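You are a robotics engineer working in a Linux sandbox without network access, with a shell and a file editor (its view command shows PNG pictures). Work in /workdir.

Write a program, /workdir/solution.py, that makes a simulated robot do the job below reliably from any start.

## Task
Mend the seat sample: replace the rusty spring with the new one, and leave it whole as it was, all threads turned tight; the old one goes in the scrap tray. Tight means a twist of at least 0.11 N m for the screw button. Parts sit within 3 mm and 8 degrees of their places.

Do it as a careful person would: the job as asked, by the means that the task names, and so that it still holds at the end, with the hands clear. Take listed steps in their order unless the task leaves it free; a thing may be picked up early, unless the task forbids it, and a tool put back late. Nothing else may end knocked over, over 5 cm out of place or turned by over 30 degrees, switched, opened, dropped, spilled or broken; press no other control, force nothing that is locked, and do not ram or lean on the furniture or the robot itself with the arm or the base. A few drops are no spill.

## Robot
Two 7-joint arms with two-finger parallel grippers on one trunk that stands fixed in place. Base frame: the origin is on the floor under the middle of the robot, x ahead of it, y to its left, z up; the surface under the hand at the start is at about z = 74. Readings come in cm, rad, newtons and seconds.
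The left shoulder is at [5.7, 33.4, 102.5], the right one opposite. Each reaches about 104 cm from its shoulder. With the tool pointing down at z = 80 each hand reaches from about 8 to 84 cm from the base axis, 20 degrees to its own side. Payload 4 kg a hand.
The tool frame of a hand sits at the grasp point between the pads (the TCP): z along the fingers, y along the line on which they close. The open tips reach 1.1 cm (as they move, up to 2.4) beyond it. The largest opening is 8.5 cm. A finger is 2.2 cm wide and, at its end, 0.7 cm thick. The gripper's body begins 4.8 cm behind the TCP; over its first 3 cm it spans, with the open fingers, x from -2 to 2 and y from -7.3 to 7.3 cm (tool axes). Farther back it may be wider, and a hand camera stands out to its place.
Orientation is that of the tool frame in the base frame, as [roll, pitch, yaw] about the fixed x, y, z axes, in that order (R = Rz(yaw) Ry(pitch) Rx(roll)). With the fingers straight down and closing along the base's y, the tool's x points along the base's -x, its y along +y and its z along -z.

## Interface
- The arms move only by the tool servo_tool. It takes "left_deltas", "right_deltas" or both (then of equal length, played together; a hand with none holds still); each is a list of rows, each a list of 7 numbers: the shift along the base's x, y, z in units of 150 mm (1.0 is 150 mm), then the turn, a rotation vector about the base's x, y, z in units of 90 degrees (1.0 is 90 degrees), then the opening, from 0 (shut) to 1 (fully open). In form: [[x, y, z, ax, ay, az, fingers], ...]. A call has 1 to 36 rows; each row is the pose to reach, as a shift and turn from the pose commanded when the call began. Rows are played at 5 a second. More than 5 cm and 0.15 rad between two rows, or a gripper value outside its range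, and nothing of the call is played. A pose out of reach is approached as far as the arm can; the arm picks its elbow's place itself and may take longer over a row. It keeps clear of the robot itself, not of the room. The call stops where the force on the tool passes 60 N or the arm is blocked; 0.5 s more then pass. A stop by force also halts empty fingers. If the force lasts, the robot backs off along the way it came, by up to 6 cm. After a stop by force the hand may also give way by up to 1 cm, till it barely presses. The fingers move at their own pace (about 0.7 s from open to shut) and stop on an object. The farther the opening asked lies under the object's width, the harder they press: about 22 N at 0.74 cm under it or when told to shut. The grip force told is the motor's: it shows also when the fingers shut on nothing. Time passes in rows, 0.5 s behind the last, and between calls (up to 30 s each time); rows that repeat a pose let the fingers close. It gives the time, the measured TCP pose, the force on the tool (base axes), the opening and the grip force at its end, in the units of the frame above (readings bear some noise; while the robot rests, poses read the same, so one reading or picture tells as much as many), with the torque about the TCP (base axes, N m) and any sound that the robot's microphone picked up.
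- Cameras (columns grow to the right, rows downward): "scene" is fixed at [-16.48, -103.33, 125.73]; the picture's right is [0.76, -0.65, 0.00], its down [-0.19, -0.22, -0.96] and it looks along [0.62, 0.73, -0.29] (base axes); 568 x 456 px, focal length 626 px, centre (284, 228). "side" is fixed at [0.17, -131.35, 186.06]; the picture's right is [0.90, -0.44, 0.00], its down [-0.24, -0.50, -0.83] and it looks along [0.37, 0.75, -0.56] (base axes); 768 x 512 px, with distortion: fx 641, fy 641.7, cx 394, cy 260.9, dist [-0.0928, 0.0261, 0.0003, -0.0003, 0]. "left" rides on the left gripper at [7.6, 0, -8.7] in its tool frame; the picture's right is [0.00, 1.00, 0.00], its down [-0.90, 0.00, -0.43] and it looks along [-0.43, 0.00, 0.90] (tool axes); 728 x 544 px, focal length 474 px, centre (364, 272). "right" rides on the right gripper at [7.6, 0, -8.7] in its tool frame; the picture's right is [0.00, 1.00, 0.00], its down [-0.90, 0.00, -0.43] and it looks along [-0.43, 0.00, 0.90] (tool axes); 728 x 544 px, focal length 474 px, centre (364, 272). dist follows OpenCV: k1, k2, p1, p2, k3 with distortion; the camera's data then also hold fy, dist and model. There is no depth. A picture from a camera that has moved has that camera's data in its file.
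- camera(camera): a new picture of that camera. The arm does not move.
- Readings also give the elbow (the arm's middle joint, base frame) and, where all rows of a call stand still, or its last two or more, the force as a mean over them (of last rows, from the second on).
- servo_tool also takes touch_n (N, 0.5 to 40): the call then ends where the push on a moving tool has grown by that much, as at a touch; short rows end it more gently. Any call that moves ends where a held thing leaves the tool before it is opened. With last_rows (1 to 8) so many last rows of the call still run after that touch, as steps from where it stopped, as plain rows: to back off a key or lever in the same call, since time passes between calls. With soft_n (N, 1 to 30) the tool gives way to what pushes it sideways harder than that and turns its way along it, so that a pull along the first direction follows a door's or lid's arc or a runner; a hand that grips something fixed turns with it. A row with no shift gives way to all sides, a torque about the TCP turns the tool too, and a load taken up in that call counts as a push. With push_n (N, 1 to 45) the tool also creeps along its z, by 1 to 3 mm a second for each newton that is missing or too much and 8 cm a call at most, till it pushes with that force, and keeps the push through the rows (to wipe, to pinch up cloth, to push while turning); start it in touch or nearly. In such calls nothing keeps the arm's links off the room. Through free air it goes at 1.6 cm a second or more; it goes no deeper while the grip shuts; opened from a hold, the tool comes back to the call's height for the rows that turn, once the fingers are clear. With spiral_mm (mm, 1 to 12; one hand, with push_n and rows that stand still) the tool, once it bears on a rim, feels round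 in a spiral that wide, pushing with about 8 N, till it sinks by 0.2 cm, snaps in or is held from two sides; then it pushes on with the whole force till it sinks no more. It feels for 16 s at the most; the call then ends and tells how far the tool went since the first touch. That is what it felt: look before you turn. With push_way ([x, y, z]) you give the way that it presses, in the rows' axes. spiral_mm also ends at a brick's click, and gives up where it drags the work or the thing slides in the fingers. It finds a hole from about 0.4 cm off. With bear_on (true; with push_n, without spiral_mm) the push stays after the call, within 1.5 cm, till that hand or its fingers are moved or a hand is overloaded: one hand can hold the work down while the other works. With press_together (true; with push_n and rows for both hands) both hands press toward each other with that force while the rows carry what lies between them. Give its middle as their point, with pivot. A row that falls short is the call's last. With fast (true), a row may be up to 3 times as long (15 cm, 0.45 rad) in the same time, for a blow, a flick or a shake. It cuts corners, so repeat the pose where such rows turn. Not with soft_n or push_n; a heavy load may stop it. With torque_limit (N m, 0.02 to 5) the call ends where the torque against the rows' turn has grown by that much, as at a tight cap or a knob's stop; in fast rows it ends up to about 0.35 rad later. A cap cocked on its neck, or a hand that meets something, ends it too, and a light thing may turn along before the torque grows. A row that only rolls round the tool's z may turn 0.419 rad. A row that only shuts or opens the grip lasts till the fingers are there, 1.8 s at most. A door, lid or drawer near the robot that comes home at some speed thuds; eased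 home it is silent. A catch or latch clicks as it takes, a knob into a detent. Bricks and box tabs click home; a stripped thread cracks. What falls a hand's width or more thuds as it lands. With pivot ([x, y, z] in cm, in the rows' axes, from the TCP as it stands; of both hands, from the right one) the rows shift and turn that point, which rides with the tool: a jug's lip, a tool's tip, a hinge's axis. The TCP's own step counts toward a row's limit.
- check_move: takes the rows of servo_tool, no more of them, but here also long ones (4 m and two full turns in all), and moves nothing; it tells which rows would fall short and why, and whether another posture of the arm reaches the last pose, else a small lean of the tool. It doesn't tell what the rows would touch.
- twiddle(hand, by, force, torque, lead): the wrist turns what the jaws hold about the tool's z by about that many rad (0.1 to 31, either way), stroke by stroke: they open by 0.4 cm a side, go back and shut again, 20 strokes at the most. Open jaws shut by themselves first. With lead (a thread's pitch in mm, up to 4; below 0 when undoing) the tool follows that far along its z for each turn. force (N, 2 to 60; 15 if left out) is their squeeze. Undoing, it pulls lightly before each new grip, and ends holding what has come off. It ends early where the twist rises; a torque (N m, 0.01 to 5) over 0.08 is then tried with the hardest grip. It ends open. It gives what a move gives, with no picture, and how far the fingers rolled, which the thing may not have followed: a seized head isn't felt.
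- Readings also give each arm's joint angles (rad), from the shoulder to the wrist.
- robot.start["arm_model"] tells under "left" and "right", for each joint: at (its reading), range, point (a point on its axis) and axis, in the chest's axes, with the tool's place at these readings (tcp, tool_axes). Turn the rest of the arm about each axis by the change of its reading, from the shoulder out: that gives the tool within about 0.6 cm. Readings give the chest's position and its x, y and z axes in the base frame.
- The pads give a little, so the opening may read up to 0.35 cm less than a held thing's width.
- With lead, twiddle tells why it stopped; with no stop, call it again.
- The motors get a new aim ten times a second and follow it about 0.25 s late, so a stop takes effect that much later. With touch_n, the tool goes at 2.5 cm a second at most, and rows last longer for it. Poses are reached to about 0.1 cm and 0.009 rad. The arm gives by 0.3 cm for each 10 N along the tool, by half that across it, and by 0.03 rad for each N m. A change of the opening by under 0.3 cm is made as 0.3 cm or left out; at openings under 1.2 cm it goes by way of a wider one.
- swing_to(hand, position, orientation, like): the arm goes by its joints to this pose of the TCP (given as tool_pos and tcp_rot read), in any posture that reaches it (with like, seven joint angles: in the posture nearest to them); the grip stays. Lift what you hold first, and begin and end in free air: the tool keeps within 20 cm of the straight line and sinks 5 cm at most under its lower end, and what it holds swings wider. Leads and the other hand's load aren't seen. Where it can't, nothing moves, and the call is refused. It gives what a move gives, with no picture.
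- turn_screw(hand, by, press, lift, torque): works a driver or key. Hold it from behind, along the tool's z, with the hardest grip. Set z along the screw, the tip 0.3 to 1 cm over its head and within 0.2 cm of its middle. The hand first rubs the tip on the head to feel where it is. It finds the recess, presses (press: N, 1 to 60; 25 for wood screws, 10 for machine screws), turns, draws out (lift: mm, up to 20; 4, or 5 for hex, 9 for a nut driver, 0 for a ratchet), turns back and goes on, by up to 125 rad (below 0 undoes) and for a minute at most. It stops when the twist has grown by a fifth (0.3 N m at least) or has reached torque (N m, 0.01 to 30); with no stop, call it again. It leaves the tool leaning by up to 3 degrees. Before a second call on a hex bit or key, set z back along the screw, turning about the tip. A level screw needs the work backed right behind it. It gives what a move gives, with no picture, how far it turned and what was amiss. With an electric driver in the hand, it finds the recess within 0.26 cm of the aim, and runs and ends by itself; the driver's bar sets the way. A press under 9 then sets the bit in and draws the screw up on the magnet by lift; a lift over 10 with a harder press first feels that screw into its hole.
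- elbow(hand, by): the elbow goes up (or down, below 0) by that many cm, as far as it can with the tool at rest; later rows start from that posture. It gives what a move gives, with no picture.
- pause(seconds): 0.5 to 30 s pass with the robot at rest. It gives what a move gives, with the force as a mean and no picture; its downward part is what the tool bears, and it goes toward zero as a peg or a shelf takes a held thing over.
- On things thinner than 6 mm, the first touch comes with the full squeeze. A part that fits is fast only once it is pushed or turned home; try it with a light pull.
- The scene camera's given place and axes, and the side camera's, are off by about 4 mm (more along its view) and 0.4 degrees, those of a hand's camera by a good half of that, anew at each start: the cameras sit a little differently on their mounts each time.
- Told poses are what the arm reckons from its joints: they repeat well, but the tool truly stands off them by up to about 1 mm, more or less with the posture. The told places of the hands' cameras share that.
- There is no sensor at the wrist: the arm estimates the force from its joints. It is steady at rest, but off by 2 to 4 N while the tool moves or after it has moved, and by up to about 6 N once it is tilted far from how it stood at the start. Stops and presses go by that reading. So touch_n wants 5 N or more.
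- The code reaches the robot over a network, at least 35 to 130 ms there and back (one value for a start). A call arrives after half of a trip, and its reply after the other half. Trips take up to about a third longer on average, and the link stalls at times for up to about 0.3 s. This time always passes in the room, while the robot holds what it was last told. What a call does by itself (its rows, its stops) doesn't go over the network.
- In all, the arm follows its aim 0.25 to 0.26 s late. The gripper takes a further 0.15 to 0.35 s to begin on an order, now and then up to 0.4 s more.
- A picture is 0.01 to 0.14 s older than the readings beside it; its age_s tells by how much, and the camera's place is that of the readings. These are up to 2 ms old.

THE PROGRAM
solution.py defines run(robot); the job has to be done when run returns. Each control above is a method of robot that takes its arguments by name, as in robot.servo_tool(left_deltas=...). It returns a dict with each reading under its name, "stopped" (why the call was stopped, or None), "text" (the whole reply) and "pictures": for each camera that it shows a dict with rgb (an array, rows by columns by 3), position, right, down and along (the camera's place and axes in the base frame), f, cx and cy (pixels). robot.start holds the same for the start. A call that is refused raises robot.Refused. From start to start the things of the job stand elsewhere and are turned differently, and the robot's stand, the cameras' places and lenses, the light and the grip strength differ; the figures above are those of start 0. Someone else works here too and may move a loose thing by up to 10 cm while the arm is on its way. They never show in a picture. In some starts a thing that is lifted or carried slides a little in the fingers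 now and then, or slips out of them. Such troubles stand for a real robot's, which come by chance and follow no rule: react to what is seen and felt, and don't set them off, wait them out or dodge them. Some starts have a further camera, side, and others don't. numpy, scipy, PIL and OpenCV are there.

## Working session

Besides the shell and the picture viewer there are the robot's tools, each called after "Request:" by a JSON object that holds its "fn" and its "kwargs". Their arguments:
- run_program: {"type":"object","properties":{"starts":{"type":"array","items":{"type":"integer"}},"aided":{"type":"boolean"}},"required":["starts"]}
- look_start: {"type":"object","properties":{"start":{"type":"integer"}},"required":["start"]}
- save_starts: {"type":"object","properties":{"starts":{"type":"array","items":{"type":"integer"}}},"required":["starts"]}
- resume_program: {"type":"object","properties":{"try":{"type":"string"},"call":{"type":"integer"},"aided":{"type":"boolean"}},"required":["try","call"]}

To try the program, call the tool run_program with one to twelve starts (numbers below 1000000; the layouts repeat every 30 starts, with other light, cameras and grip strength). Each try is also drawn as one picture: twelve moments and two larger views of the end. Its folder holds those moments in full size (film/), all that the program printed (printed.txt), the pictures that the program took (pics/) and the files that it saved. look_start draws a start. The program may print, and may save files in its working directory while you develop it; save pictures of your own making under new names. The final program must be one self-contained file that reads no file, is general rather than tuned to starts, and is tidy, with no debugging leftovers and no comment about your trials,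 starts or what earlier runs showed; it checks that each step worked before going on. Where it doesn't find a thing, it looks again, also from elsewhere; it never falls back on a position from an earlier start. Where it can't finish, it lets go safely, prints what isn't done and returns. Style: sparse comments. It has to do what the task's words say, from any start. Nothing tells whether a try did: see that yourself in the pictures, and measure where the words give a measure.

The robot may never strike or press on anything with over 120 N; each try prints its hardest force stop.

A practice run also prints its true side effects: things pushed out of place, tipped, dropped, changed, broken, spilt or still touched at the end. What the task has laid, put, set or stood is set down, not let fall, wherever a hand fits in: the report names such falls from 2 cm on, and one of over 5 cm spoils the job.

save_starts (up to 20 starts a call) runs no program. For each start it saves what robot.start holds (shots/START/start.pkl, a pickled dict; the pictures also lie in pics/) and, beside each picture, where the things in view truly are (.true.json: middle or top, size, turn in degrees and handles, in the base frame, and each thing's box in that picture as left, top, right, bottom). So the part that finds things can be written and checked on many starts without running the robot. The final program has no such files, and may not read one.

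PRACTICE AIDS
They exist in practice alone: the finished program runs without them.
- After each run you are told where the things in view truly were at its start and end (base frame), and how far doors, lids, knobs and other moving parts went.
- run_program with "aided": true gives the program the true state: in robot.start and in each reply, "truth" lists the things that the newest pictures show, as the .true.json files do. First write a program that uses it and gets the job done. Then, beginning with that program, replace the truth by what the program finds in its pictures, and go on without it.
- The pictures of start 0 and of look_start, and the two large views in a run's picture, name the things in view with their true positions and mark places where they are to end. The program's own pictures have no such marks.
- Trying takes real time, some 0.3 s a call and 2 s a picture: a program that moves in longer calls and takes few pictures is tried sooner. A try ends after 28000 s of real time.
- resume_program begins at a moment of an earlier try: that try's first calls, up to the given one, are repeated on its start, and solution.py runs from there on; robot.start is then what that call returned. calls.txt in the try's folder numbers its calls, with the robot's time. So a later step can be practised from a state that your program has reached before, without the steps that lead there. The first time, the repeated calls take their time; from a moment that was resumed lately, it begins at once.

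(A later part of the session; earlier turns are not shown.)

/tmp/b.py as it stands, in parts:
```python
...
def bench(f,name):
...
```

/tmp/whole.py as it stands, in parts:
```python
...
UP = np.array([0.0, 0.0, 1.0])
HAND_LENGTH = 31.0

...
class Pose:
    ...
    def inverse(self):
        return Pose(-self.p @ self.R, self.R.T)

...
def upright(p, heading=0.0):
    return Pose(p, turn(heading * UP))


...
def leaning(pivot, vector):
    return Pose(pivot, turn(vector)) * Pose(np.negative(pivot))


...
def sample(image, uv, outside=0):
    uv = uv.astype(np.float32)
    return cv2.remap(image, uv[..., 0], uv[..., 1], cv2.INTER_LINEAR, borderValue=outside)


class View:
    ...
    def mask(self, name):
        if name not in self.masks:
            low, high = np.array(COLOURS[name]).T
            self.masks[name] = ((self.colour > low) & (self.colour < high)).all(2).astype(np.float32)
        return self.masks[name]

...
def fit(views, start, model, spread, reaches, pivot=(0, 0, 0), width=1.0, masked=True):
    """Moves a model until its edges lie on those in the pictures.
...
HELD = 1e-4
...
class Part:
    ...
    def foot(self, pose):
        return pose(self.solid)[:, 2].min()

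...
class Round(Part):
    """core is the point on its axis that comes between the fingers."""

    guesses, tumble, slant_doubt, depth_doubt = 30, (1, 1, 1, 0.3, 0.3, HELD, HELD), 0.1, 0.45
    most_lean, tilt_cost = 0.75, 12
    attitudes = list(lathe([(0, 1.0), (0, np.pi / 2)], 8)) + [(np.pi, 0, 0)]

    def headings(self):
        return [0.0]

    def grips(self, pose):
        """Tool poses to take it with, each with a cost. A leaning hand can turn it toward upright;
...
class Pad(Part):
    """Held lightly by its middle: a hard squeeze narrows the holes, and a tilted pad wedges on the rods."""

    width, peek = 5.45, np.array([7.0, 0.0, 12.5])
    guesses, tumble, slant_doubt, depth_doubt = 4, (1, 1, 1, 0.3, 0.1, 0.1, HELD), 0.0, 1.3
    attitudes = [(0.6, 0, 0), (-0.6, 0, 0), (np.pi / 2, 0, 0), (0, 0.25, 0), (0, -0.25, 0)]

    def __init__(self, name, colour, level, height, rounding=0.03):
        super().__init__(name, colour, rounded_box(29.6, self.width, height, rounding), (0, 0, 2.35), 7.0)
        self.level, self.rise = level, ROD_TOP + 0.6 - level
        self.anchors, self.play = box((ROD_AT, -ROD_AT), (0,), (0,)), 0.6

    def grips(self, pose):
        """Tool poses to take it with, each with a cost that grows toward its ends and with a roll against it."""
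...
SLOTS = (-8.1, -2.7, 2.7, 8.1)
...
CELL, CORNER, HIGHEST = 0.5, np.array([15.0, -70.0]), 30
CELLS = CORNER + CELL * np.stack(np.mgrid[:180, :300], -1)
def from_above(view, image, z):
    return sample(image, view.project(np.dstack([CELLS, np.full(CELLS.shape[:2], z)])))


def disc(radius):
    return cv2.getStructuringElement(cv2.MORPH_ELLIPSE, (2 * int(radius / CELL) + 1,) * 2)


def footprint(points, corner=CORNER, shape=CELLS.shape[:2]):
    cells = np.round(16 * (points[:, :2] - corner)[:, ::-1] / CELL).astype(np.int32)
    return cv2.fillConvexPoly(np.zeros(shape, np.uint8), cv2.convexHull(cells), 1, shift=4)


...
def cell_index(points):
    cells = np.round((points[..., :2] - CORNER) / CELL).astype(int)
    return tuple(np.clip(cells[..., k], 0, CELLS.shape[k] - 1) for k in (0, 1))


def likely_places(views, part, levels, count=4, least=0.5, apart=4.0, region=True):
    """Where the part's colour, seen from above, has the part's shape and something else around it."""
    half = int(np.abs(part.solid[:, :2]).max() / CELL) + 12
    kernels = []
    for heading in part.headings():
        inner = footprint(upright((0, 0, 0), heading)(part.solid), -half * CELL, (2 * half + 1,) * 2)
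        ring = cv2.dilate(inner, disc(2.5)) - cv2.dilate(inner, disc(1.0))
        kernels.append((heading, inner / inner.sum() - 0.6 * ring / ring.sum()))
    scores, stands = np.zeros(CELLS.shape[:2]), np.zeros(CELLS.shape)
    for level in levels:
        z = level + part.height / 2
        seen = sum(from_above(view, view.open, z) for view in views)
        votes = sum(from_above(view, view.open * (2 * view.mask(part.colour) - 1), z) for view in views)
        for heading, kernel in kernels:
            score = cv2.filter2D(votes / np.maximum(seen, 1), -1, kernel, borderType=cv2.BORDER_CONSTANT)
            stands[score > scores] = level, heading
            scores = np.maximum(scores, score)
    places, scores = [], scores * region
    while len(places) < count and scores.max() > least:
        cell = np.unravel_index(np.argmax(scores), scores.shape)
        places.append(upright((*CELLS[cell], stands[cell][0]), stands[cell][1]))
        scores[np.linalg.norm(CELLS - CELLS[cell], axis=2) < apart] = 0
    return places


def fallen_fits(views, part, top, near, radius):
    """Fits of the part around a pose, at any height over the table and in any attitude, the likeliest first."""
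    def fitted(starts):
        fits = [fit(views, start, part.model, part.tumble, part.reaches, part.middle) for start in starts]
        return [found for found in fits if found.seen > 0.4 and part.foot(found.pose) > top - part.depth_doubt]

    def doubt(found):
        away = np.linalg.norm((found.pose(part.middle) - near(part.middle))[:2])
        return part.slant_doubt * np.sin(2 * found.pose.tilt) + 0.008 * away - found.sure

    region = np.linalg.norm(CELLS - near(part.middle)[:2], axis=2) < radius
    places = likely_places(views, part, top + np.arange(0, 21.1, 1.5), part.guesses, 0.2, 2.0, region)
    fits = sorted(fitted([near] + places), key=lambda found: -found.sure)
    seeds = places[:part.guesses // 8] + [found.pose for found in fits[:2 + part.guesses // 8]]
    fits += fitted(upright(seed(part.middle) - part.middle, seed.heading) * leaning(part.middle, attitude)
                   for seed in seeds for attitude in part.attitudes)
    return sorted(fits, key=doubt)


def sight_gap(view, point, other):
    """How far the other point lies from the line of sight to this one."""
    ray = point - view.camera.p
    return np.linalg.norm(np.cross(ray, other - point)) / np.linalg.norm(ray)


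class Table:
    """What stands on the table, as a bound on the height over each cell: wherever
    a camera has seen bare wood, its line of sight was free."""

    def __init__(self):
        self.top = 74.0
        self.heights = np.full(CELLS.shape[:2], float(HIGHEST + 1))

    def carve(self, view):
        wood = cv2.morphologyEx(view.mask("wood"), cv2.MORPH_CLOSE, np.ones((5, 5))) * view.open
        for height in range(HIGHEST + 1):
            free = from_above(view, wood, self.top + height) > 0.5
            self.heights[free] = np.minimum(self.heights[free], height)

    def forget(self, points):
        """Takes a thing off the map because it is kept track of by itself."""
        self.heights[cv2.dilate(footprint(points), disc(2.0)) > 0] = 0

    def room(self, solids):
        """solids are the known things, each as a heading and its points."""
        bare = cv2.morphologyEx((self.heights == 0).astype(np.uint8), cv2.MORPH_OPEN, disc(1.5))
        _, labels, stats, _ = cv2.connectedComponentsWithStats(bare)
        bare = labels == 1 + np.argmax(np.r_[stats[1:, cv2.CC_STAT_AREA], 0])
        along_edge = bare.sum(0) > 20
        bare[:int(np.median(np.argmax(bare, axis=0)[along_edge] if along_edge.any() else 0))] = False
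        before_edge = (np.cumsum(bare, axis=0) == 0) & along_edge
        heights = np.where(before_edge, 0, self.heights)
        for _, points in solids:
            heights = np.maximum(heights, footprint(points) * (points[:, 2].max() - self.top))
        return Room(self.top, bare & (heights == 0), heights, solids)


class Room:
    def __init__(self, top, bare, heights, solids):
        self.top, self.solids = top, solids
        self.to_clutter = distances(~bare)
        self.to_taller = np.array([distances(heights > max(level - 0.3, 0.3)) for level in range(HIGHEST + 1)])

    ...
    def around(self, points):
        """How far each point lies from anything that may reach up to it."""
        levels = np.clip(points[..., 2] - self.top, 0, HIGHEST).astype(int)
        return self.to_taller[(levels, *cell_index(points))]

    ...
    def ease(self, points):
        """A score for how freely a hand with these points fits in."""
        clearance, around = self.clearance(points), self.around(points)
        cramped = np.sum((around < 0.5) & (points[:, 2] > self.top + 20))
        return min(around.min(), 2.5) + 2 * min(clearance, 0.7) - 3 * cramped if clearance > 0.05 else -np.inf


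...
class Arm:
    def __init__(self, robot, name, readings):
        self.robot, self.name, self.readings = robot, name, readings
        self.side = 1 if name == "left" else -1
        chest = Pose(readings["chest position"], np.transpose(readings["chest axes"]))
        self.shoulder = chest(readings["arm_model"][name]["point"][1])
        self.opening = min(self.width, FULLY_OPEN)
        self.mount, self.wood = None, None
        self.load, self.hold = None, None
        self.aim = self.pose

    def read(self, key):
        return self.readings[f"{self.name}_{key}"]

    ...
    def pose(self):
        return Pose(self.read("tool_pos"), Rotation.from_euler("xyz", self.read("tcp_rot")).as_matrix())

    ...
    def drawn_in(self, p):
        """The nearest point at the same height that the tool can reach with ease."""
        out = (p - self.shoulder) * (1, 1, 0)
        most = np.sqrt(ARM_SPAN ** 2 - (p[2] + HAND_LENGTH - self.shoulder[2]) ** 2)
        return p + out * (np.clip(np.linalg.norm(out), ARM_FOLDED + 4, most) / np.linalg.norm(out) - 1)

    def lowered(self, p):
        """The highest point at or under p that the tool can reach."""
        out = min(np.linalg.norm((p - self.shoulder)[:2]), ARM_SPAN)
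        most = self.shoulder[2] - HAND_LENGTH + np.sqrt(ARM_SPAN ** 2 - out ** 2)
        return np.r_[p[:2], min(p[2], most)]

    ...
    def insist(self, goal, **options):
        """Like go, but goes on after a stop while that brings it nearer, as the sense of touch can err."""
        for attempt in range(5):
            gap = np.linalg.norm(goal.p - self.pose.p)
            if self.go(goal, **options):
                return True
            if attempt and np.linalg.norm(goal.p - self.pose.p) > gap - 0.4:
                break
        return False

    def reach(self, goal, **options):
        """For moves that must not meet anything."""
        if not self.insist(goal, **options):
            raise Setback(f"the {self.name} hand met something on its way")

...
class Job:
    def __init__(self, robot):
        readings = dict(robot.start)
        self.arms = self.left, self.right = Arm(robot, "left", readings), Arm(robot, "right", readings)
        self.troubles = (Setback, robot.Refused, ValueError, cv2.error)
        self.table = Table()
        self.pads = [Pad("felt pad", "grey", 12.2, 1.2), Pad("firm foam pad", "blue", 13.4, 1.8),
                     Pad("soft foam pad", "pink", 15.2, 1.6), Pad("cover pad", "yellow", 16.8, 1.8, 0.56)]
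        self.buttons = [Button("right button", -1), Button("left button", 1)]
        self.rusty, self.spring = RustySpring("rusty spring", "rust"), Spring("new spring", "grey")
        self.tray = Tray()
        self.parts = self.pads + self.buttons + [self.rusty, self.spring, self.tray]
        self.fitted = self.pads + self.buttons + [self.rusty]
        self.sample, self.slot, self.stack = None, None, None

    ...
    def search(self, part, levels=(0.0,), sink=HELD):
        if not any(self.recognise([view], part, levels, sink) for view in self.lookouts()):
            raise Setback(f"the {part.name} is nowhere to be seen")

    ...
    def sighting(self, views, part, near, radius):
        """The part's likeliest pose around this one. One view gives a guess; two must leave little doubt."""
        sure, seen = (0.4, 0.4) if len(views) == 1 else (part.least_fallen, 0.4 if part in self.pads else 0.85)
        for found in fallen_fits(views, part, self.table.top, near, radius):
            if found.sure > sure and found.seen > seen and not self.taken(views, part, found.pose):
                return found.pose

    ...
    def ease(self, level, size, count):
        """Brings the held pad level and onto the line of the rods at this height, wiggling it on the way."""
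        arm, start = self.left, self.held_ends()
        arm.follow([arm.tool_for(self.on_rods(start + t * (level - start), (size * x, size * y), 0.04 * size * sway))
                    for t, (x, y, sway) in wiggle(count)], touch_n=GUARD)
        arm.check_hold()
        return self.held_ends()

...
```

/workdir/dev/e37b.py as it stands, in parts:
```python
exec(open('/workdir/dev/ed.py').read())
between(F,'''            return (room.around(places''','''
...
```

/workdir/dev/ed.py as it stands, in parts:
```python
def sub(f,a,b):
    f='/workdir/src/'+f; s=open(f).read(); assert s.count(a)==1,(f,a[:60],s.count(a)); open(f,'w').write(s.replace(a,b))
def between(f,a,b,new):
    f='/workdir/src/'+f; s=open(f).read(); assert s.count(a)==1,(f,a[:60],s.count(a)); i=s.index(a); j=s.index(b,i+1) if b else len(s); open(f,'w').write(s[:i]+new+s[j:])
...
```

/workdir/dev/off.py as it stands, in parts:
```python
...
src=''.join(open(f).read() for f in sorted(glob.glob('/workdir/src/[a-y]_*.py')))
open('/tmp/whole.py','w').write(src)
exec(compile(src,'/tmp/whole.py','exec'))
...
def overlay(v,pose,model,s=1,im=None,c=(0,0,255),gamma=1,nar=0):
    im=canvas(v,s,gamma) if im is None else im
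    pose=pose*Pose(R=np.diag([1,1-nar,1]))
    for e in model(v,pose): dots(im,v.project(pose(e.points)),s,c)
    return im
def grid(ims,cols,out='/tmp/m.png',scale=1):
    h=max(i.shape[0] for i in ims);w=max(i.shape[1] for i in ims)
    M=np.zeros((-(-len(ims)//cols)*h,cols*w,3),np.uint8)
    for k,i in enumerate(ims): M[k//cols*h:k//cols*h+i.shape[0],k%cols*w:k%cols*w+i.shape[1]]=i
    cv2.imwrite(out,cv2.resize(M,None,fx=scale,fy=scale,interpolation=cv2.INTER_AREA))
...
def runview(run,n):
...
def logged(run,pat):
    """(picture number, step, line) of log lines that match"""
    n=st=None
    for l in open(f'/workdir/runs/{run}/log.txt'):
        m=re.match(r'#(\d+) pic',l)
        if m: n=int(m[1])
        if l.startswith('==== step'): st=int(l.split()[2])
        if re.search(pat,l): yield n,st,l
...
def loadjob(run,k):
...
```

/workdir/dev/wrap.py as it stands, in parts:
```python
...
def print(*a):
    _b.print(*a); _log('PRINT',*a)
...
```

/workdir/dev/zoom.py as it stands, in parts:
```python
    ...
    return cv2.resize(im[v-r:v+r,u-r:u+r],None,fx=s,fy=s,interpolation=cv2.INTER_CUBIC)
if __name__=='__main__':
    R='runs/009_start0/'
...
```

```bash
cd /workdir; cat > /tmp/v.py <<'E'
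exec(open('/workdir/dev/off.py').read())
run='037_start154'
job=loadjob(run,9); pad=job.pads[0]
print([t for t in runview(run,440).truth if 'felt' in t['name']])
near=upright((60.5,8.5,97),1.57)
ims=[]
for n in (440,442,453,457):
    v=runview(run,n)
    region = np.linalg.norm(CELLS - near(pad.middle)[:2], axis=2) < 28
    pl=likely_places([v],pad,74+np.arange(0,21.1,1.5),4,.2,2.,region)
    print(n,[(p.p.round(0).tolist(),int(np.degrees(p.heading))) for p in pl])
    for f in fallen_fits([v],pad,74,near,28)[:3]: print('   ',f.pose(pad.middle).round(1),round(np.degrees(f.pose.tilt)),round(f.match,2),round(f.sure,2),round(f.seen,2))
    for sgn in (1,-1):
        T=upright(np.array([51.2,9,76.7])-pad.middle,np.radians(88))*leaning(pad.middle,(sgn*np.radians(61),0,0))
        f=fit([v],T,pad.model,pad.tumble,pad.reaches,pad.middle); print('  true',sgn,f.pose(pad.middle).round(1),round(np.degrees(f.pose.tilt)),round(f.match,2),round(f.sure,2),round(f.seen,2))
        if sgn==1: im=overlay(v,f.pose,pad.model); ims.append(overlay(v,T,pad.model,im=im,c=(0,255,0)))
grid(ims,2,scale=.8)
E
python3 /tmp/v.py
```

```text
[{'name': 'felt pad', 'centre': [51.2, 9.0, 76.7], 'size': [29.6, 5.5, 1.2], 'yaw': -92.0, 'tilt': 61, 'foot_top_z': [74.0, 79.4]}]
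440 [([60.0, 2.0, 74.0], 89), ([60.0, 4.0, 74.0], 89), ([60.0, 6.0, 76.0], 89), ([50.0, 8.0, 74.0], 89)]
    [60.3  6.3 77.2] 18 0.48 0.39 1.0
    [60.3  6.3 77. ] 1 0.46 0.33 1.0
    [60.3  6.3 77.1] 16 0.48 0.33 1.0
  true 1 [51.1  9.1 76.5] 57 0.81 0.8 1.0
  true -1 [51.1  9.1 77.1] 34 0.71 0.55 1.0
442 [([62.0, 0.0, 74.0], 89), ([62.0, 2.0, 74.0], 89), ([62.0, 4.0, 76.0], 89), ([62.0, -2.0, 74.0], 89)]
    [61.4  3.9 76.4] 1 0.34 0.27 1.0
    [61.5  1.8 75.1] 19 0.36 0.28 1.0
    [61.5  1.8 74.8] 1 0.35 0.27 1.0
  true 1 [51.2  9.  76.6] 58 0.87 0.86 1.0
  true -1 [51.   9.2 76.9] 46 0.72 0.35 1.0
453 [([38.0, -8.0, 94.0], 89), ([39.0, -6.0, 95.0], 89), ([37.0, -6.0, 89.0], 89), ([37.0, -4.0, 88.0], 89)]
    [38.  -6.  89.4] 1 0.46 0.39 1.0
    [37.8 -4.2 87.8] 0 0.43 0.38 1.0
    [37.9 -6.  89.1] 14 0.45 0.38 1.0
  true 1 [51.2  9.3 76.7] 61 1.0 0.93 0.68
  true -1 [51.   9.1 76.6] 77 0.9 0.36 0.69
457 [([36.0, 17.0, 77.0], 89), ([36.0, 19.0, 76.0], 89), ([36.0, 15.0, 78.0], 89), ([36.0, 21.0, 74.0], 89)]
    [35.8 15.6 79.5] 3 0.56 0.53 0.92
    [35.8 17.1 77.7] 1 0.56 0.53 0.92
    [35.8 18.7 75.9] 2 0.56 0.53 0.92
  true 1 [51.2  8.8 76.8] 61 0.99 0.94 1.0
  true -1 [51.  9. 77.] 87 0.76 0.2 1.0
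```

View /tmp/m.png

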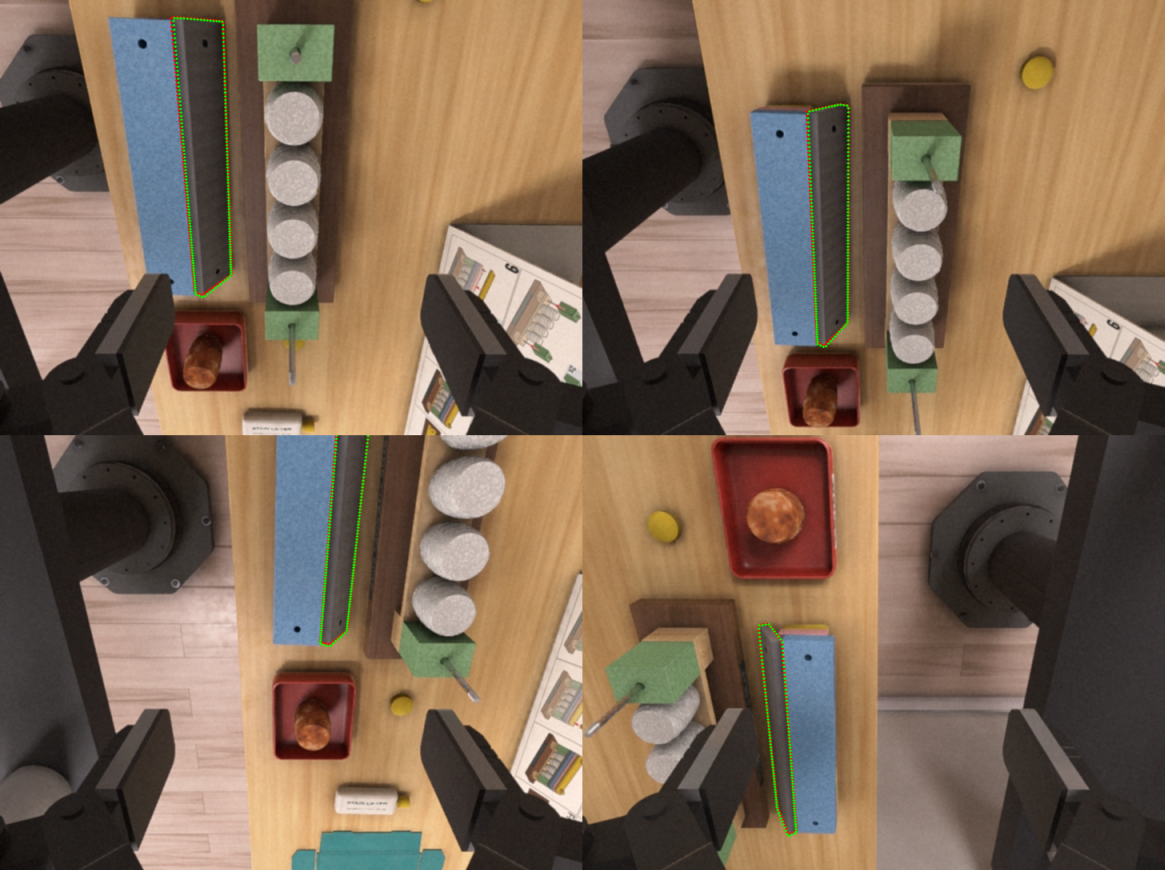

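```bash
cd /workdir; cat > /tmp/v.py <<'E'
exec(open('/workdir/dev/off.py').read())
seen=set(); ims=[]
for f in sorted(glob.glob('/workdir/runs/03[0-7]_start*/state1.pkl')+glob.glob('/workdir/runs/02[1-9]_start*/state1.pkl'))[::-1]:
    run=f.split('/')[-2]; s=int(run.split('start')[1])%30
    if s in seen: continue
    try: st=pickle.load(open(f,'rb'))
    except Exception as e: continue
    seen.add(s)
    H=st['table']['heights']; S=st['job']['sample'][1]
    bare = cv2.morphologyEx((H == 0).astype(np.uint8), cv2.MORPH_OPEN, disc(1.5))
    _, labels, stats, _ = cv2.connectedComponentsWithStats(bare)
    bare = labels == 1 + np.argmax(np.r_[stats[1:, cv2.CC_STAT_AREA], 0])
    ys=CELLS[0,bare.sum(0)>20,1]; ya=CELLS[0,(H<=HIGHEST).sum(0)>20,1]
    print(run,np.round(S[:2],1),'bare',ys[0],round(ys[-1]-S[1],1),'any',ya[0],round(ya[-1]-S[1],1))
    im=np.dstack([255-8*H]*3).astype(np.uint8); im[bare]=(0,200,0); ims.append(im[::-1,::-1])
grid(ims[:16],4)
E
python3 /tmp/v.py
```

```text
037_start156 [65.6 18.5] bare -35.5 41.5 any -35.5 41.5
037_start155 [65.5 18.4] bare -35.5 41.6 any -36.0 41.6
037_start154 [60.5  8.5] bare -46.5 41.5 any -51.0 41.5
037_start153 [60.5  8.4] bare -49.5 41.6 any -54.0 41.6
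037_start150 [60.5  8.5] bare -45.0 41.5 any -47.5 42.0
037_start148 [60.6 18.4] bare -34.5 41.6 any -35.0 41.6
037_start147 [55.5 13.5] bare -42.0 41.5 any -46.0 41.5
037_start146 [60.6  8.5] bare -43.0 41.5 any -45.5 41.5
037_start145 [60.5  8.5] bare -47.5 41.5 any -49.5 41.5
037_start138 [65.5  8.4] bare -47.5 41.6 any -47.5 41.6
037_start131 [60.5 13.5] bare -42.5 41.5 any -49.5 41.5
037_start128 [55.5 13.4] bare -42.0 41.6 any -51.5 41.6
035_start143 [60.5  8.5] bare -47.0 41.5 any -48.0 41.5
035_start139 [60.5  8.5] bare -45.0 41.5 any -47.5 41.5
035_start137 [60.6  8.5] bare -45.5 41.5 any -55.5 41.5
035_start130 [65.5  8.4] bare -47.5 41.6 any -49.0 41.6
035_start129 [60.5  8.5] bare -43.5 41.5 any -46.0 41.5
035_start127 [55.5 18.5] bare -37.5 41.5 any -47.0 41.5
035_start122 [55.5 13.4] bare -46.5 41.6 any -47.5 41.6
034_start144 [60.5  8.5] bare -47.0 41.5 any -52.0 41.5
034_start142 [60.5 13.5] bare -42.5 41.5 any -50.0 41.5
034_start140 [60.5  8.4] bare -42.5 41.6 any -43.0 41.6
034_start135 [60.5 18.5] bare -32.5 41.5 any -33.0 41.5
033_start44 [60.5  8.6] bare -45.0 41.4 any -46.0 41.4
030_start132 [60.5  8.5] bare -43.0 41.5 any -43.0 41.5
030_start121 [60.5  8.5] bare -43.0 41.5 any -43.0 41.5
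028_start13 [55.5  8.5] bare -46.0 41.5 any -47.5 41.5
021_start46 [60.5  8.4] bare -47.0 41.6 any -47.5 41.6
```

View /tmp/m.png

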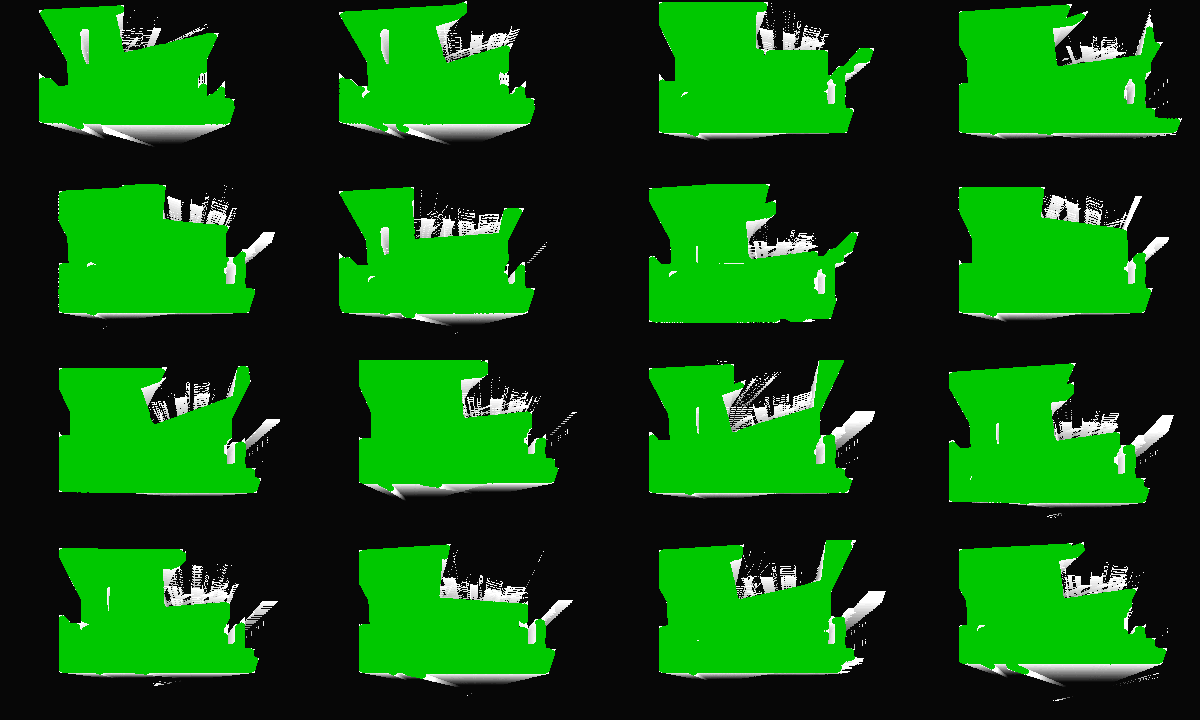

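```bash
cd /workdir; cat dev/ed.py; cat dev/wrap.py | head -120; cp -r src dev/src_before_038
```

```text
def sub(f,a,b):
    f='/workdir/src/'+f; s=open(f).read(); assert s.count(a)==1,(f,a[:60],s.count(a)); open(f,'w').write(s.replace(a,b))
def between(f,a,b,new):
    f='/workdir/src/'+f; s=open(f).read(); assert s.count(a)==1,(f,a[:60],s.count(a)); i=s.index(a); j=s.index(b,i+1) if b else len(s); open(f,'w').write(s[:i]+new+s[j:])
A,B,C,D,E,F='a_geom.py','b_see.py','c_parts.py','d_map.py','e_arm.py','f_job.py'


# ---- development wrapper
import builtins as _b, pickle as _pk, time as _t, os as _os, traceback as _tb
np.set_printoptions(precision=2,suppress=True,linewidth=250)
_T0=_t.time(); _N=[0]; _TRUTH={}; _HELD={}; _PIC=[None]
def _log(*a):
    with open('log.txt','a') as f: _b.print(*a,file=f)
def print(*a):
    _b.print(*a); _log('PRINT',*a)
_call=Arm.call
def _c(self,control,**kw):
    try: r=_call(self,control,**kw)
    except Exception as e:
        _N[0]+=0; _log('REFUSED',control,e); raise
    _N[0]+=1; h=self.name; L=self.readings
    rows=kw.get(h+'_deltas'); opt={k:v for k,v in kw.items() if not k.endswith('deltas') and k not in('hand','camera')}
    if control=='camera':
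        _PIC[0]=_N[0]; _log(f"#{_N[0]} pic {h}")
        _pk.dump(dict(cam={k:v for k,v in r['pictures'][h].items() if k!='rgb'},tool=(self.pose.p,self.pose.R),width=self.width,mount=self.mount and (self.mount.p,self.mount.R),wood=self.wood,hand=h,truth=r.get('truth'),hold=self.load and (self.load.name,self.hold.p,self.hold.R)),open(f'v{_N[0]}.pkl','wb'))
    else:
        d=f"n={len(rows)} d={np.array(rows[-1][:3])*15} a={np.array(rows[-1][3:6])*np.pi/2} o={rows[-1][6]*8.5:.1f}" if rows else control
        _log(f"#{_N[0]}[{L['time']:.0f}|{_t.time()-_T0:.0f}] {h[0]} {d} {opt or ''} -> {self.pose.p} h={self.heading:.2f} q7={self.read('joint angles')[6]:.2f} el={self.read('elbow')[1]:.0f} F={self.read('force')} Tz={self.read('torque')[2]} w={self.width} gf={self.read('gripper_force')}",'STOP' if r.get('stopped') else '')
        extra=[l for l in r['text'].split('\n') if l and not l.startswith(('time','left_','right_','chest','hardest','stops so far','left joints allow','right joints allow'))]
        if extra: _log('     ~',' | '.join(extra)[:260])
    if self.load and r.get('truth'):
        key={'right button':'screw button','left button':'screw button'}.get(self.load.name,self.load.name)
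        ts=[t for t in r['truth'] if t['name']==key and 'tilt' in t]
        if ts:
            t=min(ts,key=lambda t:np.linalg.norm(t['centre']-self.pose.p)); c=self.pose.inverse()(t['centre']); o=_HELD.get(h)
            if o is None or np.linalg.norm(c-o[0])>.3 or abs(t['tilt']-o[1])>3: _log('     H',key,c,'tilt',t['tilt'],'' if o is None else 'CHANGED'); _HELD[h]=(c,t['tilt'])
    else: _HELD[h]=None
    if control=='camera':
        for t in [t for t in r.get('truth') or [] if 'centre' in t and 'tilt' in t]:
            k=t['name']; v=(tuple(t['centre']),t['yaw'],t['tilt']); S=_TRUTH.setdefault(k,set())
            if v not in S and k not in('frame block',) and 'card' not in k:
                if _N[0]>6 or 'spring' in k or 'cover' in k: _log('     T',k,*v,t['foot_top_z'][0])
                S.add(v)
    return r
Arm.call=_c
def _trace(cls,name,show):
    f=getattr(cls,name) if cls else globals()[name]
    def g(*a,**k):
        r=f(*a,**k); _log('    ',name,show(r,*a,**k)); return r
    setattr(cls,name,g) if cls else globals().__setitem__(name,g)
def _ps(P): return f"{P.p} h={np.degrees(P.heading):.2f} tilt={np.degrees(P.tilt):.2f}" if P else 'None'
for _cls in(Part,Round,Pad): _trace(_cls,'fit_resting',lambda r,s,v,st,*a,**k:f"{s.name} {_ps(r.pose)} moved={r.pose.p-st.p} m={r.match:.2f}/{r.sure:.2f} s={r.seen:.2f}")
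for _cls in(Pad,Round): _trace(_cls,'fit_held',lambda r,s,v,st,*a,**k:f"{s.name} hold={(v.tool.inverse()*r.pose).p} rot={np.degrees(turn_vector((v.tool.inverse()*r.pose).R@np.diag([1,-1,-1])))} world={_ps(r.pose)} m={r.match:.2f} s={r.seen:.2f}")
_trace(Pad,'fit_between',lambda r,s,v:f"{s.name} {_ps(r.pose)} moved={r.pose.p-s.pose.p} m={r.match:.2f}")
_trace(None,'find_rod',lambda r,v,g,*a,**k:f"{r} moved={None if r is None else r-g}")
_trace(None,'find_mount',lambda r,v:r and f"{r.p} {turn_vector(r.R)*1000}")
_trace(Job,'free_spot',lambda r,s,a,p,*x,**k:f"{p.name} {_ps(r)} rel={r.p-s.sample.p}")
_trace(Job,'inspect',lambda r,s,*a,**k:_ps(s.sample))
_trace(Job,'feel_table',lambda r,s,*a,**k:s.table.top)
_trace(Job,'ease',lambda r,s,l,z,c:f"{s.left.load.name[:4]} to {l:.2f} size {z} lag {r-l} slip {s.left.hold(s.left.load.middle)[2]-(s.left.load.grip-s.left.load.middle)[2]:.2f} pitch {np.degrees(turn_vector(s.left.hold.R@np.diag([1,-1,-1])))[1]:.1f} gf {s.left.read('gripper_force')}")
_trace(Job,'hangs',lambda r,s,*a:r)
_trace(Arm,'tug',lambda r,s,*a,**k:r)
def _save(job,path):
    robot=job.left.robot
    for a in job.arms: a.robot=None
    pics=job.left.readings.pop('pictures',None)
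    def enc(o):
        if isinstance(o,Pose): return ('Pose',o.p,o.R)
        if isinstance(o,Part): return ('Part',o.name)
        if isinstance(o,list): return ('list',[enc(x) for x in o])
        return ('raw',o)
    skip=('troubles','arms','left','right','table','pads','buttons','parts','rusty','spring','tray')
    st=dict(job={k:enc(v) for k,v in job.__dict__.items() if k not in skip},table=job.table.__dict__,n=_N[0],arm_model=job.left.readings['arm_model'],
        parts={p.name:{k:enc(v) for k,v in p.__dict__.items() if k not in('solid','grip','wide','squeeze','anchors','rise','play','middle','colour','height','level','failed_grips')} for p in job.parts},
        arms=[{k:enc(getattr(a,k)) for k in('opening','mount','wood','load','hold')} for a in job.arms])
    _pk.dump(st,open(path,'wb'))
    for a in job.arms: a.robot=robot
def _load(robot,path):
    st=_pk.load(open(path,'rb')); robot.start.setdefault('arm_model',st['arm_model']); job=Job(robot)
    def dec(e):
        if e[0]=='Pose': return Pose(e[1],e[2])
        if e[0]=='Part': return [p for p in job.parts if p.name==e[1]][0]
        if e[0]=='list': return [dec(x) for x in e[1]]
        return e[1]
    for k,v in st['job'].items(): setattr(job,k,dec(v))
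    job.table.__dict__.update(st['table']); _N[0]=st['n']
    for p in job.parts:
        for k,v in st['parts'][p.name].items(): setattr(p,k,dec(v))
    for a,d in zip(job.arms,st['arms']):
        for k,v in d.items(): setattr(a,k,dec(v))
    return job
_persist=Job.persist
def _p(self,title,step,arguments):
    k=[s[0] for s in _steps(self)].index(title)
    _log(f'==== step {k} {title} at call {_N[0]}'); _save(self,f'state{k}.pkl')
    return _persist(self,title,step,arguments)
Job.persist=_p
_steps=Job.steps
Job.steps=lambda self:_steps(self)[FIRST:LAST]
def run(robot):
    job=_load(robot,f'/workdir/runs/{STATE}/state{FIRST}.pkl') if STATE else Job(robot)
    try: EXPERIMENT(job) if EXPERIMENT else job.work()
    except Exception:
        _log(_tb.format_exc()); _b.print(_tb.format_exc()[-600:])
    _log('END',_N[0],job.left.readings['time'],_t.time()-_T0)
_trace(Job,'sighting',lambda r,s,v,p,*l:f"{p.name} n={len(v)} {r and (r(p.middle).round(1),round(np.degrees(np.arccos(r.R[2,2]))),round(np.degrees(r.heading)))}")
_trace(Job,'take_stock',lambda r,s,v,p,pose:f"{p.name} {pose(p.middle)} rel={s.sample.inverse()(pose(p.middle)).round()} tilt={np.degrees(np.arccos(pose.R[2,2])):.0f} h={np.degrees(pose.heading):.0f} awry={p.awry} fitted={p in s.fitted}")
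_trace(Job,'best_grip',lambda r,s,a,p,pose:f"{p.name} {a.name} "+(f"{(pose.inverse()*r).p} lean={r.tilt:.2f} h={r.heading:.1f}" if r else 'None'))
_trace(Job,'draw_out',lambda r,s,p:p.name)
_trace(Job,'parking',lambda r,s,a:f"{a.load.name} {_ps(r)} awkward={a.awkward}")
```

```bash
cd /workdir; cat > /tmp/e.py <<'E'
exec(open('/workdir/dev/ed.py').read())
sub(D,'''        places.append(upright((*CELLS[cell], stands[cell][0]), stands[cell][1]))
        scores[np.linalg.norm(CELLS - CELLS[cell], axis=2) < apart] = 0
''','''        places.append(upright((*CELLS[cell], stands[cell][0]), stands[cell][1]))
        offsets = (CELLS - CELLS[cell]) @ places[-1].R[:2, :2]
        scores[np.linalg.norm(offsets / (np.divide(*np.ptp(part.solid, axis=0)[:2]), 1), axis=2) < apart] = 0
''')
between(D,'def fallen_fits','def sight_gap','''def fallen_fits(views, part, table, near, radius):
    """Fits of the part around a pose, at any height over the table and in any attitude, the likeliest first."""
    def fitted(starts):
        fits = [fit(views, start, part.model, part.tumble, part.reaches, part.middle) for start in starts]
        return [found for found in fits if found.seen > 0.4 and surface[cell_index(found.pose(part.middle))]
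                and part.foot(found.pose) > table.top - part.depth_doubt]

    def doubt(found):
        away = np.linalg.norm((found.pose(part.middle) - near(part.middle))[:2])
        return part.slant_doubt * np.sin(2 * found.pose.tilt) + 0.008 * away - found.sure

    surface = table.surface()
    region = surface & (np.linalg.norm(CELLS - near(part.middle)[:2], axis=2) < radius)
    places = likely_places(views, part, table.top + np.arange(0, 21.1, 1.5), part.guesses, 0.2, 2.0, region)
    fits = sorted(fitted([near] + places), key=lambda found: -found.sure)
    seeds = places[:part.seeds] + [found.pose for found in fits[:5]]
    fits += fitted(upright(seed(part.middle) - part.middle, seed.heading) * leaning(part.middle, attitude)
                   for seed in seeds for attitude in part.attitudes)
    return sorted(fits, key=doubt)


''')
between(D,'class Table:','    def forget','''class Table:
    """What stands on the table, as a bound on the height over each cell: wherever a camera
    has seen bare wood, its line of sight was free. Beyond its left end may be a wall."""

    def __init__(self):
        self.top, self.end = 74.0, np.inf
        self.heights = np.full(CELLS.shape[:2], float(HIGHEST + 1))

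    def carve(self, view):
        wood = cv2.morphologyEx(view.mask("wood"), cv2.MORPH_CLOSE, np.ones((5, 5))) * view.open
        for height in range(HIGHEST + 1):
            free = from_above(view, wood, self.top + height) > 0.5
            self.heights[free] = np.minimum(self.heights[free], height)
        self.end = max(CELLS[0, (self.heights == 0).sum(0) > 20, 1], default=np.inf)

    def off_wall(self, p):
        """The nearest point at which an upright hand can turn without passing the table's end."""
        return np.minimum(p, (np.inf, self.end - HAND_RADIUS, np.inf))

    def bare(self):
        bare = cv2.morphologyEx((self.heights == 0).astype(np.uint8), cv2.MORPH_OPEN, disc(1.5))
        _, labels, stats, _ = cv2.connectedComponentsWithStats(bare)
        return labels == 1 + np.argmax(np.r_[stats[1:, cv2.CC_STAT_AREA], 0])

    def surface(self):
        return footprint(CELLS[self.bare()]) > 0

''')
sub(D,'''        bare = cv2.morphologyEx((self.heights == 0).astype(np.uint8), cv2.MORPH_OPEN, disc(1.5))
        _, labels, stats, _ = cv2.connectedComponentsWithStats(bare)
        bare = labels == 1 + np.argmax(np.r_[stats[1:, cv2.CC_STAT_AREA], 0])
        along_edge''','''        bare = self.bare()
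        along_edge''')
sub(D,'return Room(self.top, bare &','return Room(self, bare &')
sub(D,'''    def __init__(self, top, bare, heights, solids):
        self.top, self.solids = top, solids''','''    def __init__(self, table, bare, heights, solids):
        self.top, self.end, self.solids = table.top, table.end, solids''')
sub(D,'''        return min(around.min(), 2.5) + 2 * min(clearance, 0.7) - 3 * cramped if clearance > 0.05 else -np.inf''',
'''        if clearance < 0.05 or points[:, 1].max() > self.end + 1.5:
            return -np.inf
        return min(around.min(), 2.5) + 2 * min(clearance, 0.7) - 3 * cramped''')
sub(A,'HAND_LENGTH = 31.0','HAND_LENGTH, HAND_RADIUS = 31.0, 10.6')
sub(C,'''    guesses, tumble, slant_doubt, depth_doubt = 30, (1, 1, 1, 0.3, 0.3, HELD, HELD), 0.1, 0.45''',
'''    guesses, seeds, tumble, slant_doubt, depth_doubt = 30, 3, (1, 1, 1, 0.3, 0.3, HELD, HELD), 0.1, 0.45''')
sub(C,'''    guesses, tumble, slant_doubt, depth_doubt = 4, (1,''','''    guesses, seeds, tumble, slant_doubt, depth_doubt = 8, 8, (1,''')
sub(C,'''attitudes = [(0.6, 0, 0), (-0.6, 0, 0), (np.pi / 2, 0, 0), (0, 0.25, 0), (0, -0.25, 0)]''',
'''attitudes = [(roll, 0, 0) for roll in (0.5, -0.5, 1.0, -1.0, np.pi / 2)] + [(0, 0.25, 0), (0, -0.25, 0)]''')
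sub(E,'''    def __init__(self, robot, name, readings):
        self.robot, self.name, self.readings = robot, name, readings''','''    def __init__(self, robot, name, readings, table):
        self.robot, self.name, self.readings, self.table = robot, name, readings, table''')
sub(E,'''        """The nearest point at the same height that the tool can reach with ease."""
''','''        """The nearest point at the same height that the tool can reach and turn in with ease."""
        p = self.table.off_wall(p)
''')
sub(E,'''        """The highest point at or under p that the tool can reach."""
''','''        """The highest point at or under p that the tool can reach, off the wall."""
        p = self.table.off_wall(p)
''')
sub(E,'''after a stop while that brings it nearer, as the sense of touch can err."""''','''after a gentle stop while that brings it nearer, as the sense of touch can err."""''')
sub(E,'''            if attempt and np.linalg.norm(goal.p - self.pose.p) > gap - 0.4:''','''            hard = any(word in str(self.readings["stopped"]) for word in ("blocked", "limit"))
            if hard or attempt and np.linalg.norm(goal.p - self.pose.p) > gap - 0.4:''')
sub(F,'''        self.arms = self.left, self.right = Arm(robot, "left", readings), Arm(robot, "right", readings)
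        self.troubles = (Setback, robot.Refused, ValueError, cv2.error)
        self.table = Table()
''','''        self.table = Table()
        self.arms = self.left, self.right = [Arm(robot, name, readings, self.table) for name in ("left", "right")]
        self.troubles = (Setback, robot.Refused, ValueError, cv2.error)
''')
sub(F,'fallen_fits(views, part, self.table.top, near, radius)','fallen_fits(views, part, self.table, near, radius)')
E
python3 /tmp/e.py; grep -h "~ stopped" runs/0*/log.txt | sed -E 's/row [0-9]+/row N/; s/[0-9.]+ N/X N/g; s/[0-9.]+ cm/X cm/g; s/\((left|right) hand\)//' | cut -c1-150 | sort | uniq -c | sort -rn | head -8
cat > dev/bench.py <<'E'
# offline: repeat the logged sightings with the current src (or SRC=dir), against the truth
import os,sys
_s=open('/workdir/dev/off.py').read().replace('/workdir/src/',os.environ.get('SRC','/workdir/src')+'/').replace('/tmp/whole.py',f'/tmp/whole{os.getpid()}.py')
exec(_s)
from multiprocessing import Pool
KEY={'right button':'screw button','left button':'screw button','new spring':'spring'}
def cases(pat):
    for d in sorted(glob.glob('/workdir/runs/0[23][0-9]_start*')):
        run=os.path.basename(d)
        if int(run[:3])<28 or not os.path.exists(d+'/log.txt'): continue
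        pics=[]; st=None; last=None; count=0; guess=None
        for l in open(d+'/log.txt'):
            m=re.match(r'#(\d+) pic',l)
            if m: pics.append(int(m[1]))
            if l.startswith('==== step'): st=int(l.split()[2]); count=0
            m=re.match(r'\s+sighting (.*) n=(\d) (.*)',l)
            if m and re.search(pat,m[1]):
                count+=1
                if count<=8: yield run,st,m[1],pics[-int(m[2]):]
def one(c):
    run,st,name,ns=c
    try:
        job=loadjob(run,st); vs=[runview(run,n) for n in ns]
    except Exception as e: return None
    part=[p for p in job.parts if p.name==name][0]
    ts=[t for v in vs for t in v.truth or [] if t['name']==KEY.get(name,name)]
    if name=='new spring':
        rel=lambda t:job.sample.inverse()(t['centre'])
        ts=[t for t in ts if not any(np.linalg.norm(rel(t)-(x,0,9.1))<1.2 for x in SLOTS if x!=2.7 and x!=job.slot)]
    if 'button' in name:
        o=[b for b in job.buttons if b is not part][0]
        ts=[t for t in ts if not o.pose or np.linalg.norm(o.pose(o.middle)-t['centre'])>2]
    for v in vs: job.table.carve(v)
    if len(vs)==1:
        T=vs[0].tool; near=upright(np.r_[T.p[:2]-6*T.R[:2,0],95],job.sample.heading); radius=28
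    else:
        if not ts: return None
        near=upright(np.array(ts[0]['centre'])-part.middle+(1.5,-1.5,1.5),np.radians(ts[0]['yaw'] or 0)+.1); radius=12
    import time; t0=time.process_time(); r=job.sighting(vs,part,near,radius); t0=time.process_time()-t0
    ok=r is not None and any(np.linalg.norm((r(part.middle)-t['centre'])[:2])<(4 if len(vs)==1 else 1) for t in ts)
    return (run,name,tuple(ns)),len(vs),bool(ts),'ok' if ok else 'none' if r is None else 'WRONG',t0
if __name__=='__main__':
    cv2.setNumThreads(0)
    with Pool(int(os.environ.get('J',4))) as P: R=[r for r in P.map(one,list(cases(sys.argv[1])),1) if r]
    pickle.dump(R,open(sys.argv[2],'wb'))
    import collections
    print(sorted(collections.Counter(r[1:4] for r in R).items()),'time',round(np.mean([r[4] for r in R]),1),round(max(r[4] for r in R),1))
E
nproc; export OMP_NUM_THREADS=1 OPENBLAS_NUM_THREADS=1; time SRC=/workdir/dev/src_before_038 python3 dev/bench.py pad /tmp/old_pad.pkl; time python3 dev/bench.py pad /tmp/new_pad.pkl
```

```text
    445      ~ stopped in row N : the held thing left the tool; the commanded pose is now the measured one
    304      ~ stopped in row N : the force on the tool changed by as much as was asked; the commanded pose now lies on the row's line, as far along as the to
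    107      ~ stopped in row N : the torque grew by the amount asked; the commanded pose is now the measured one
     23      ~ stopped in row N : the arm was blocked; the commanded pose is now the measured one
     15      ~ stopped in row N : the force on the tool passed its limit at X N (the readings are from after the stop); the commanded pose is now the measured
      9      ~ stopped in row N : the arm was blocked (hand on something outside); the commanded pose is now the measured one
2
[((1, True, 'WRONG'), 4), ((1, True, 'none'), 9), ((1, True, 'ok'), 52), ((2, True, 'none'), 3), ((2, True, 'ok'), 54)] time 1.6 2.1
[((1, True, 'WRONG'), 10), ((1, True, 'ok'), 55), ((2, True, 'WRONG'), 1), ((2, True, 'none'), 2), ((2, True, 'ok'), 54)] time 3.1 4.5
real	1m51.473s
user	3m38.836s
sys	0m1.083s

real	3m22.051s
user	6m37.306s
sys	0m0.968s
```

```bash
cd /workdir; cat > /tmp/v.py <<'E'
import pickle
o={r[0]:r for r in pickle.load(open('/tmp/old_pad.pkl','rb'))}; n={r[0]:r for r in pickle.load(open('/tmp/new_pad.pkl','rb'))}
import sys; sys.argv=['x']; __name__='x'
exec(open('/workdir/dev/bench.py').read())
C={(c[0],c[2],tuple(c[3])):c for c in cases('pad')}
ims=[]
for k in o:
    if n[k][3]!='ok' or o[k][3]!='ok':
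        print(k,o[k][3],n[k][3],end=' ')
        if n[k][3]=='ok': print(); continue
        run,st,name,ns=C[k]; job=loadjob(run,st); vs=[runview(run,q) for q in ns]; part=[p for p in job.parts if p.name==name][0]
        ts=[t for v in vs for t in v.truth or [] if t['name']==name]
        for v in vs: job.table.carve(v)
        if len(vs)==1:
            T=vs[0].tool; near=upright(np.r_[T.p[:2]-6*T.R[:2,0],95],job.sample.heading); radius=28
        else: near=upright(np.array(ts[0]['centre'])-part.middle+(1.5,-1.5,1.5),np.radians(ts[0]['yaw'] or 0)+.1); radius=12
        f=fallen_fits(vs,part,job.table,near,radius)[0]
        print('true',ts[0]['centre'],ts[0]['tilt'],'found',f.pose(part.middle).round(1),round(np.degrees(f.pose.tilt)),round(f.sure,2),round(f.seen,2))
        ims.append(overlay(vs[0],f.pose,part.model))
grid(ims[:12],4,scale=.46)
E
python3 /tmp/v.py
```

```text
('037_start148', 'felt pad', (440,)) none WRONG true [52.3, 18.1, 75.9] 151 found [79.   7.4 74.5] 16 0.67 0.78
('037_start148', 'felt pad', (442,)) none WRONG true [52.3, 18.1, 75.9] 151 found [37.6  6.1 78.2] 14 0.79 0.71
('037_start148', 'felt pad', (444,)) WRONG WRONG true [52.3, 18.1, 75.9] 151 found [ 37.3 -12.   83.2] 13 0.61 0.85
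('037_start148', 'felt pad', (447, 452)) none none true [52.3, 18.1, 75.9] 151 found [52.  17.8 78.1] 28 0.46 0.79
('037_start148', 'felt pad', (456,)) none ok 
('037_start148', 'felt pad', (458, 466)) none WRONG true [52.3, 18.1, 75.9] 151 found [53.4 17.9 77.6] 66 0.52 1.0
('037_start148', 'felt pad', (468,)) none WRONG true [52.3, 18.1, 75.9] 151 found [63.1 49.2 94.1] 86 0.42 0.59
('037_start148', 'felt pad', (471,)) none WRONG true [52.3, 18.1, 75.9] 151 found [73.6 -2.  79.9] 63 0.62 0.84
('037_start150', 'felt pad', (383,)) none WRONG true [53.8, 9.0, 76.3] 136 found [43.   7.7 93. ] 25 0.51 0.78
('037_start154', 'felt pad', (440,)) none ok 
('037_start154', 'felt pad', (442,)) WRONG ok 
('037_start154', 'felt pad', (453,)) WRONG WRONG true [51.2, 9.0, 76.7] 61 found [38.7  1.4 94.4] 15 0.45 0.78
('037_start154', 'felt pad', (457, 462)) none none true [51.2, 9.0, 76.7] 61 found [50.4  7.5 79.4] 63 0.39 0.88
('037_start154', 'felt pad', (466,)) WRONG WRONG true [51.2, 9.0, 76.7] 61 found [57.2  5.1 88.3] 51 0.44 0.52
('037_start154', 'felt pad', (469,)) none WRONG true [51.2, 9.0, 76.7] 61 found [63.5 39.6 94.3] 56 0.5 0.6
('037_start154', 'felt pad', (472,)) none WRONG true [51.2, 9.0, 76.7] 61 found [ 73.  -17.9  85.6] 61 0.6 0.58
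```

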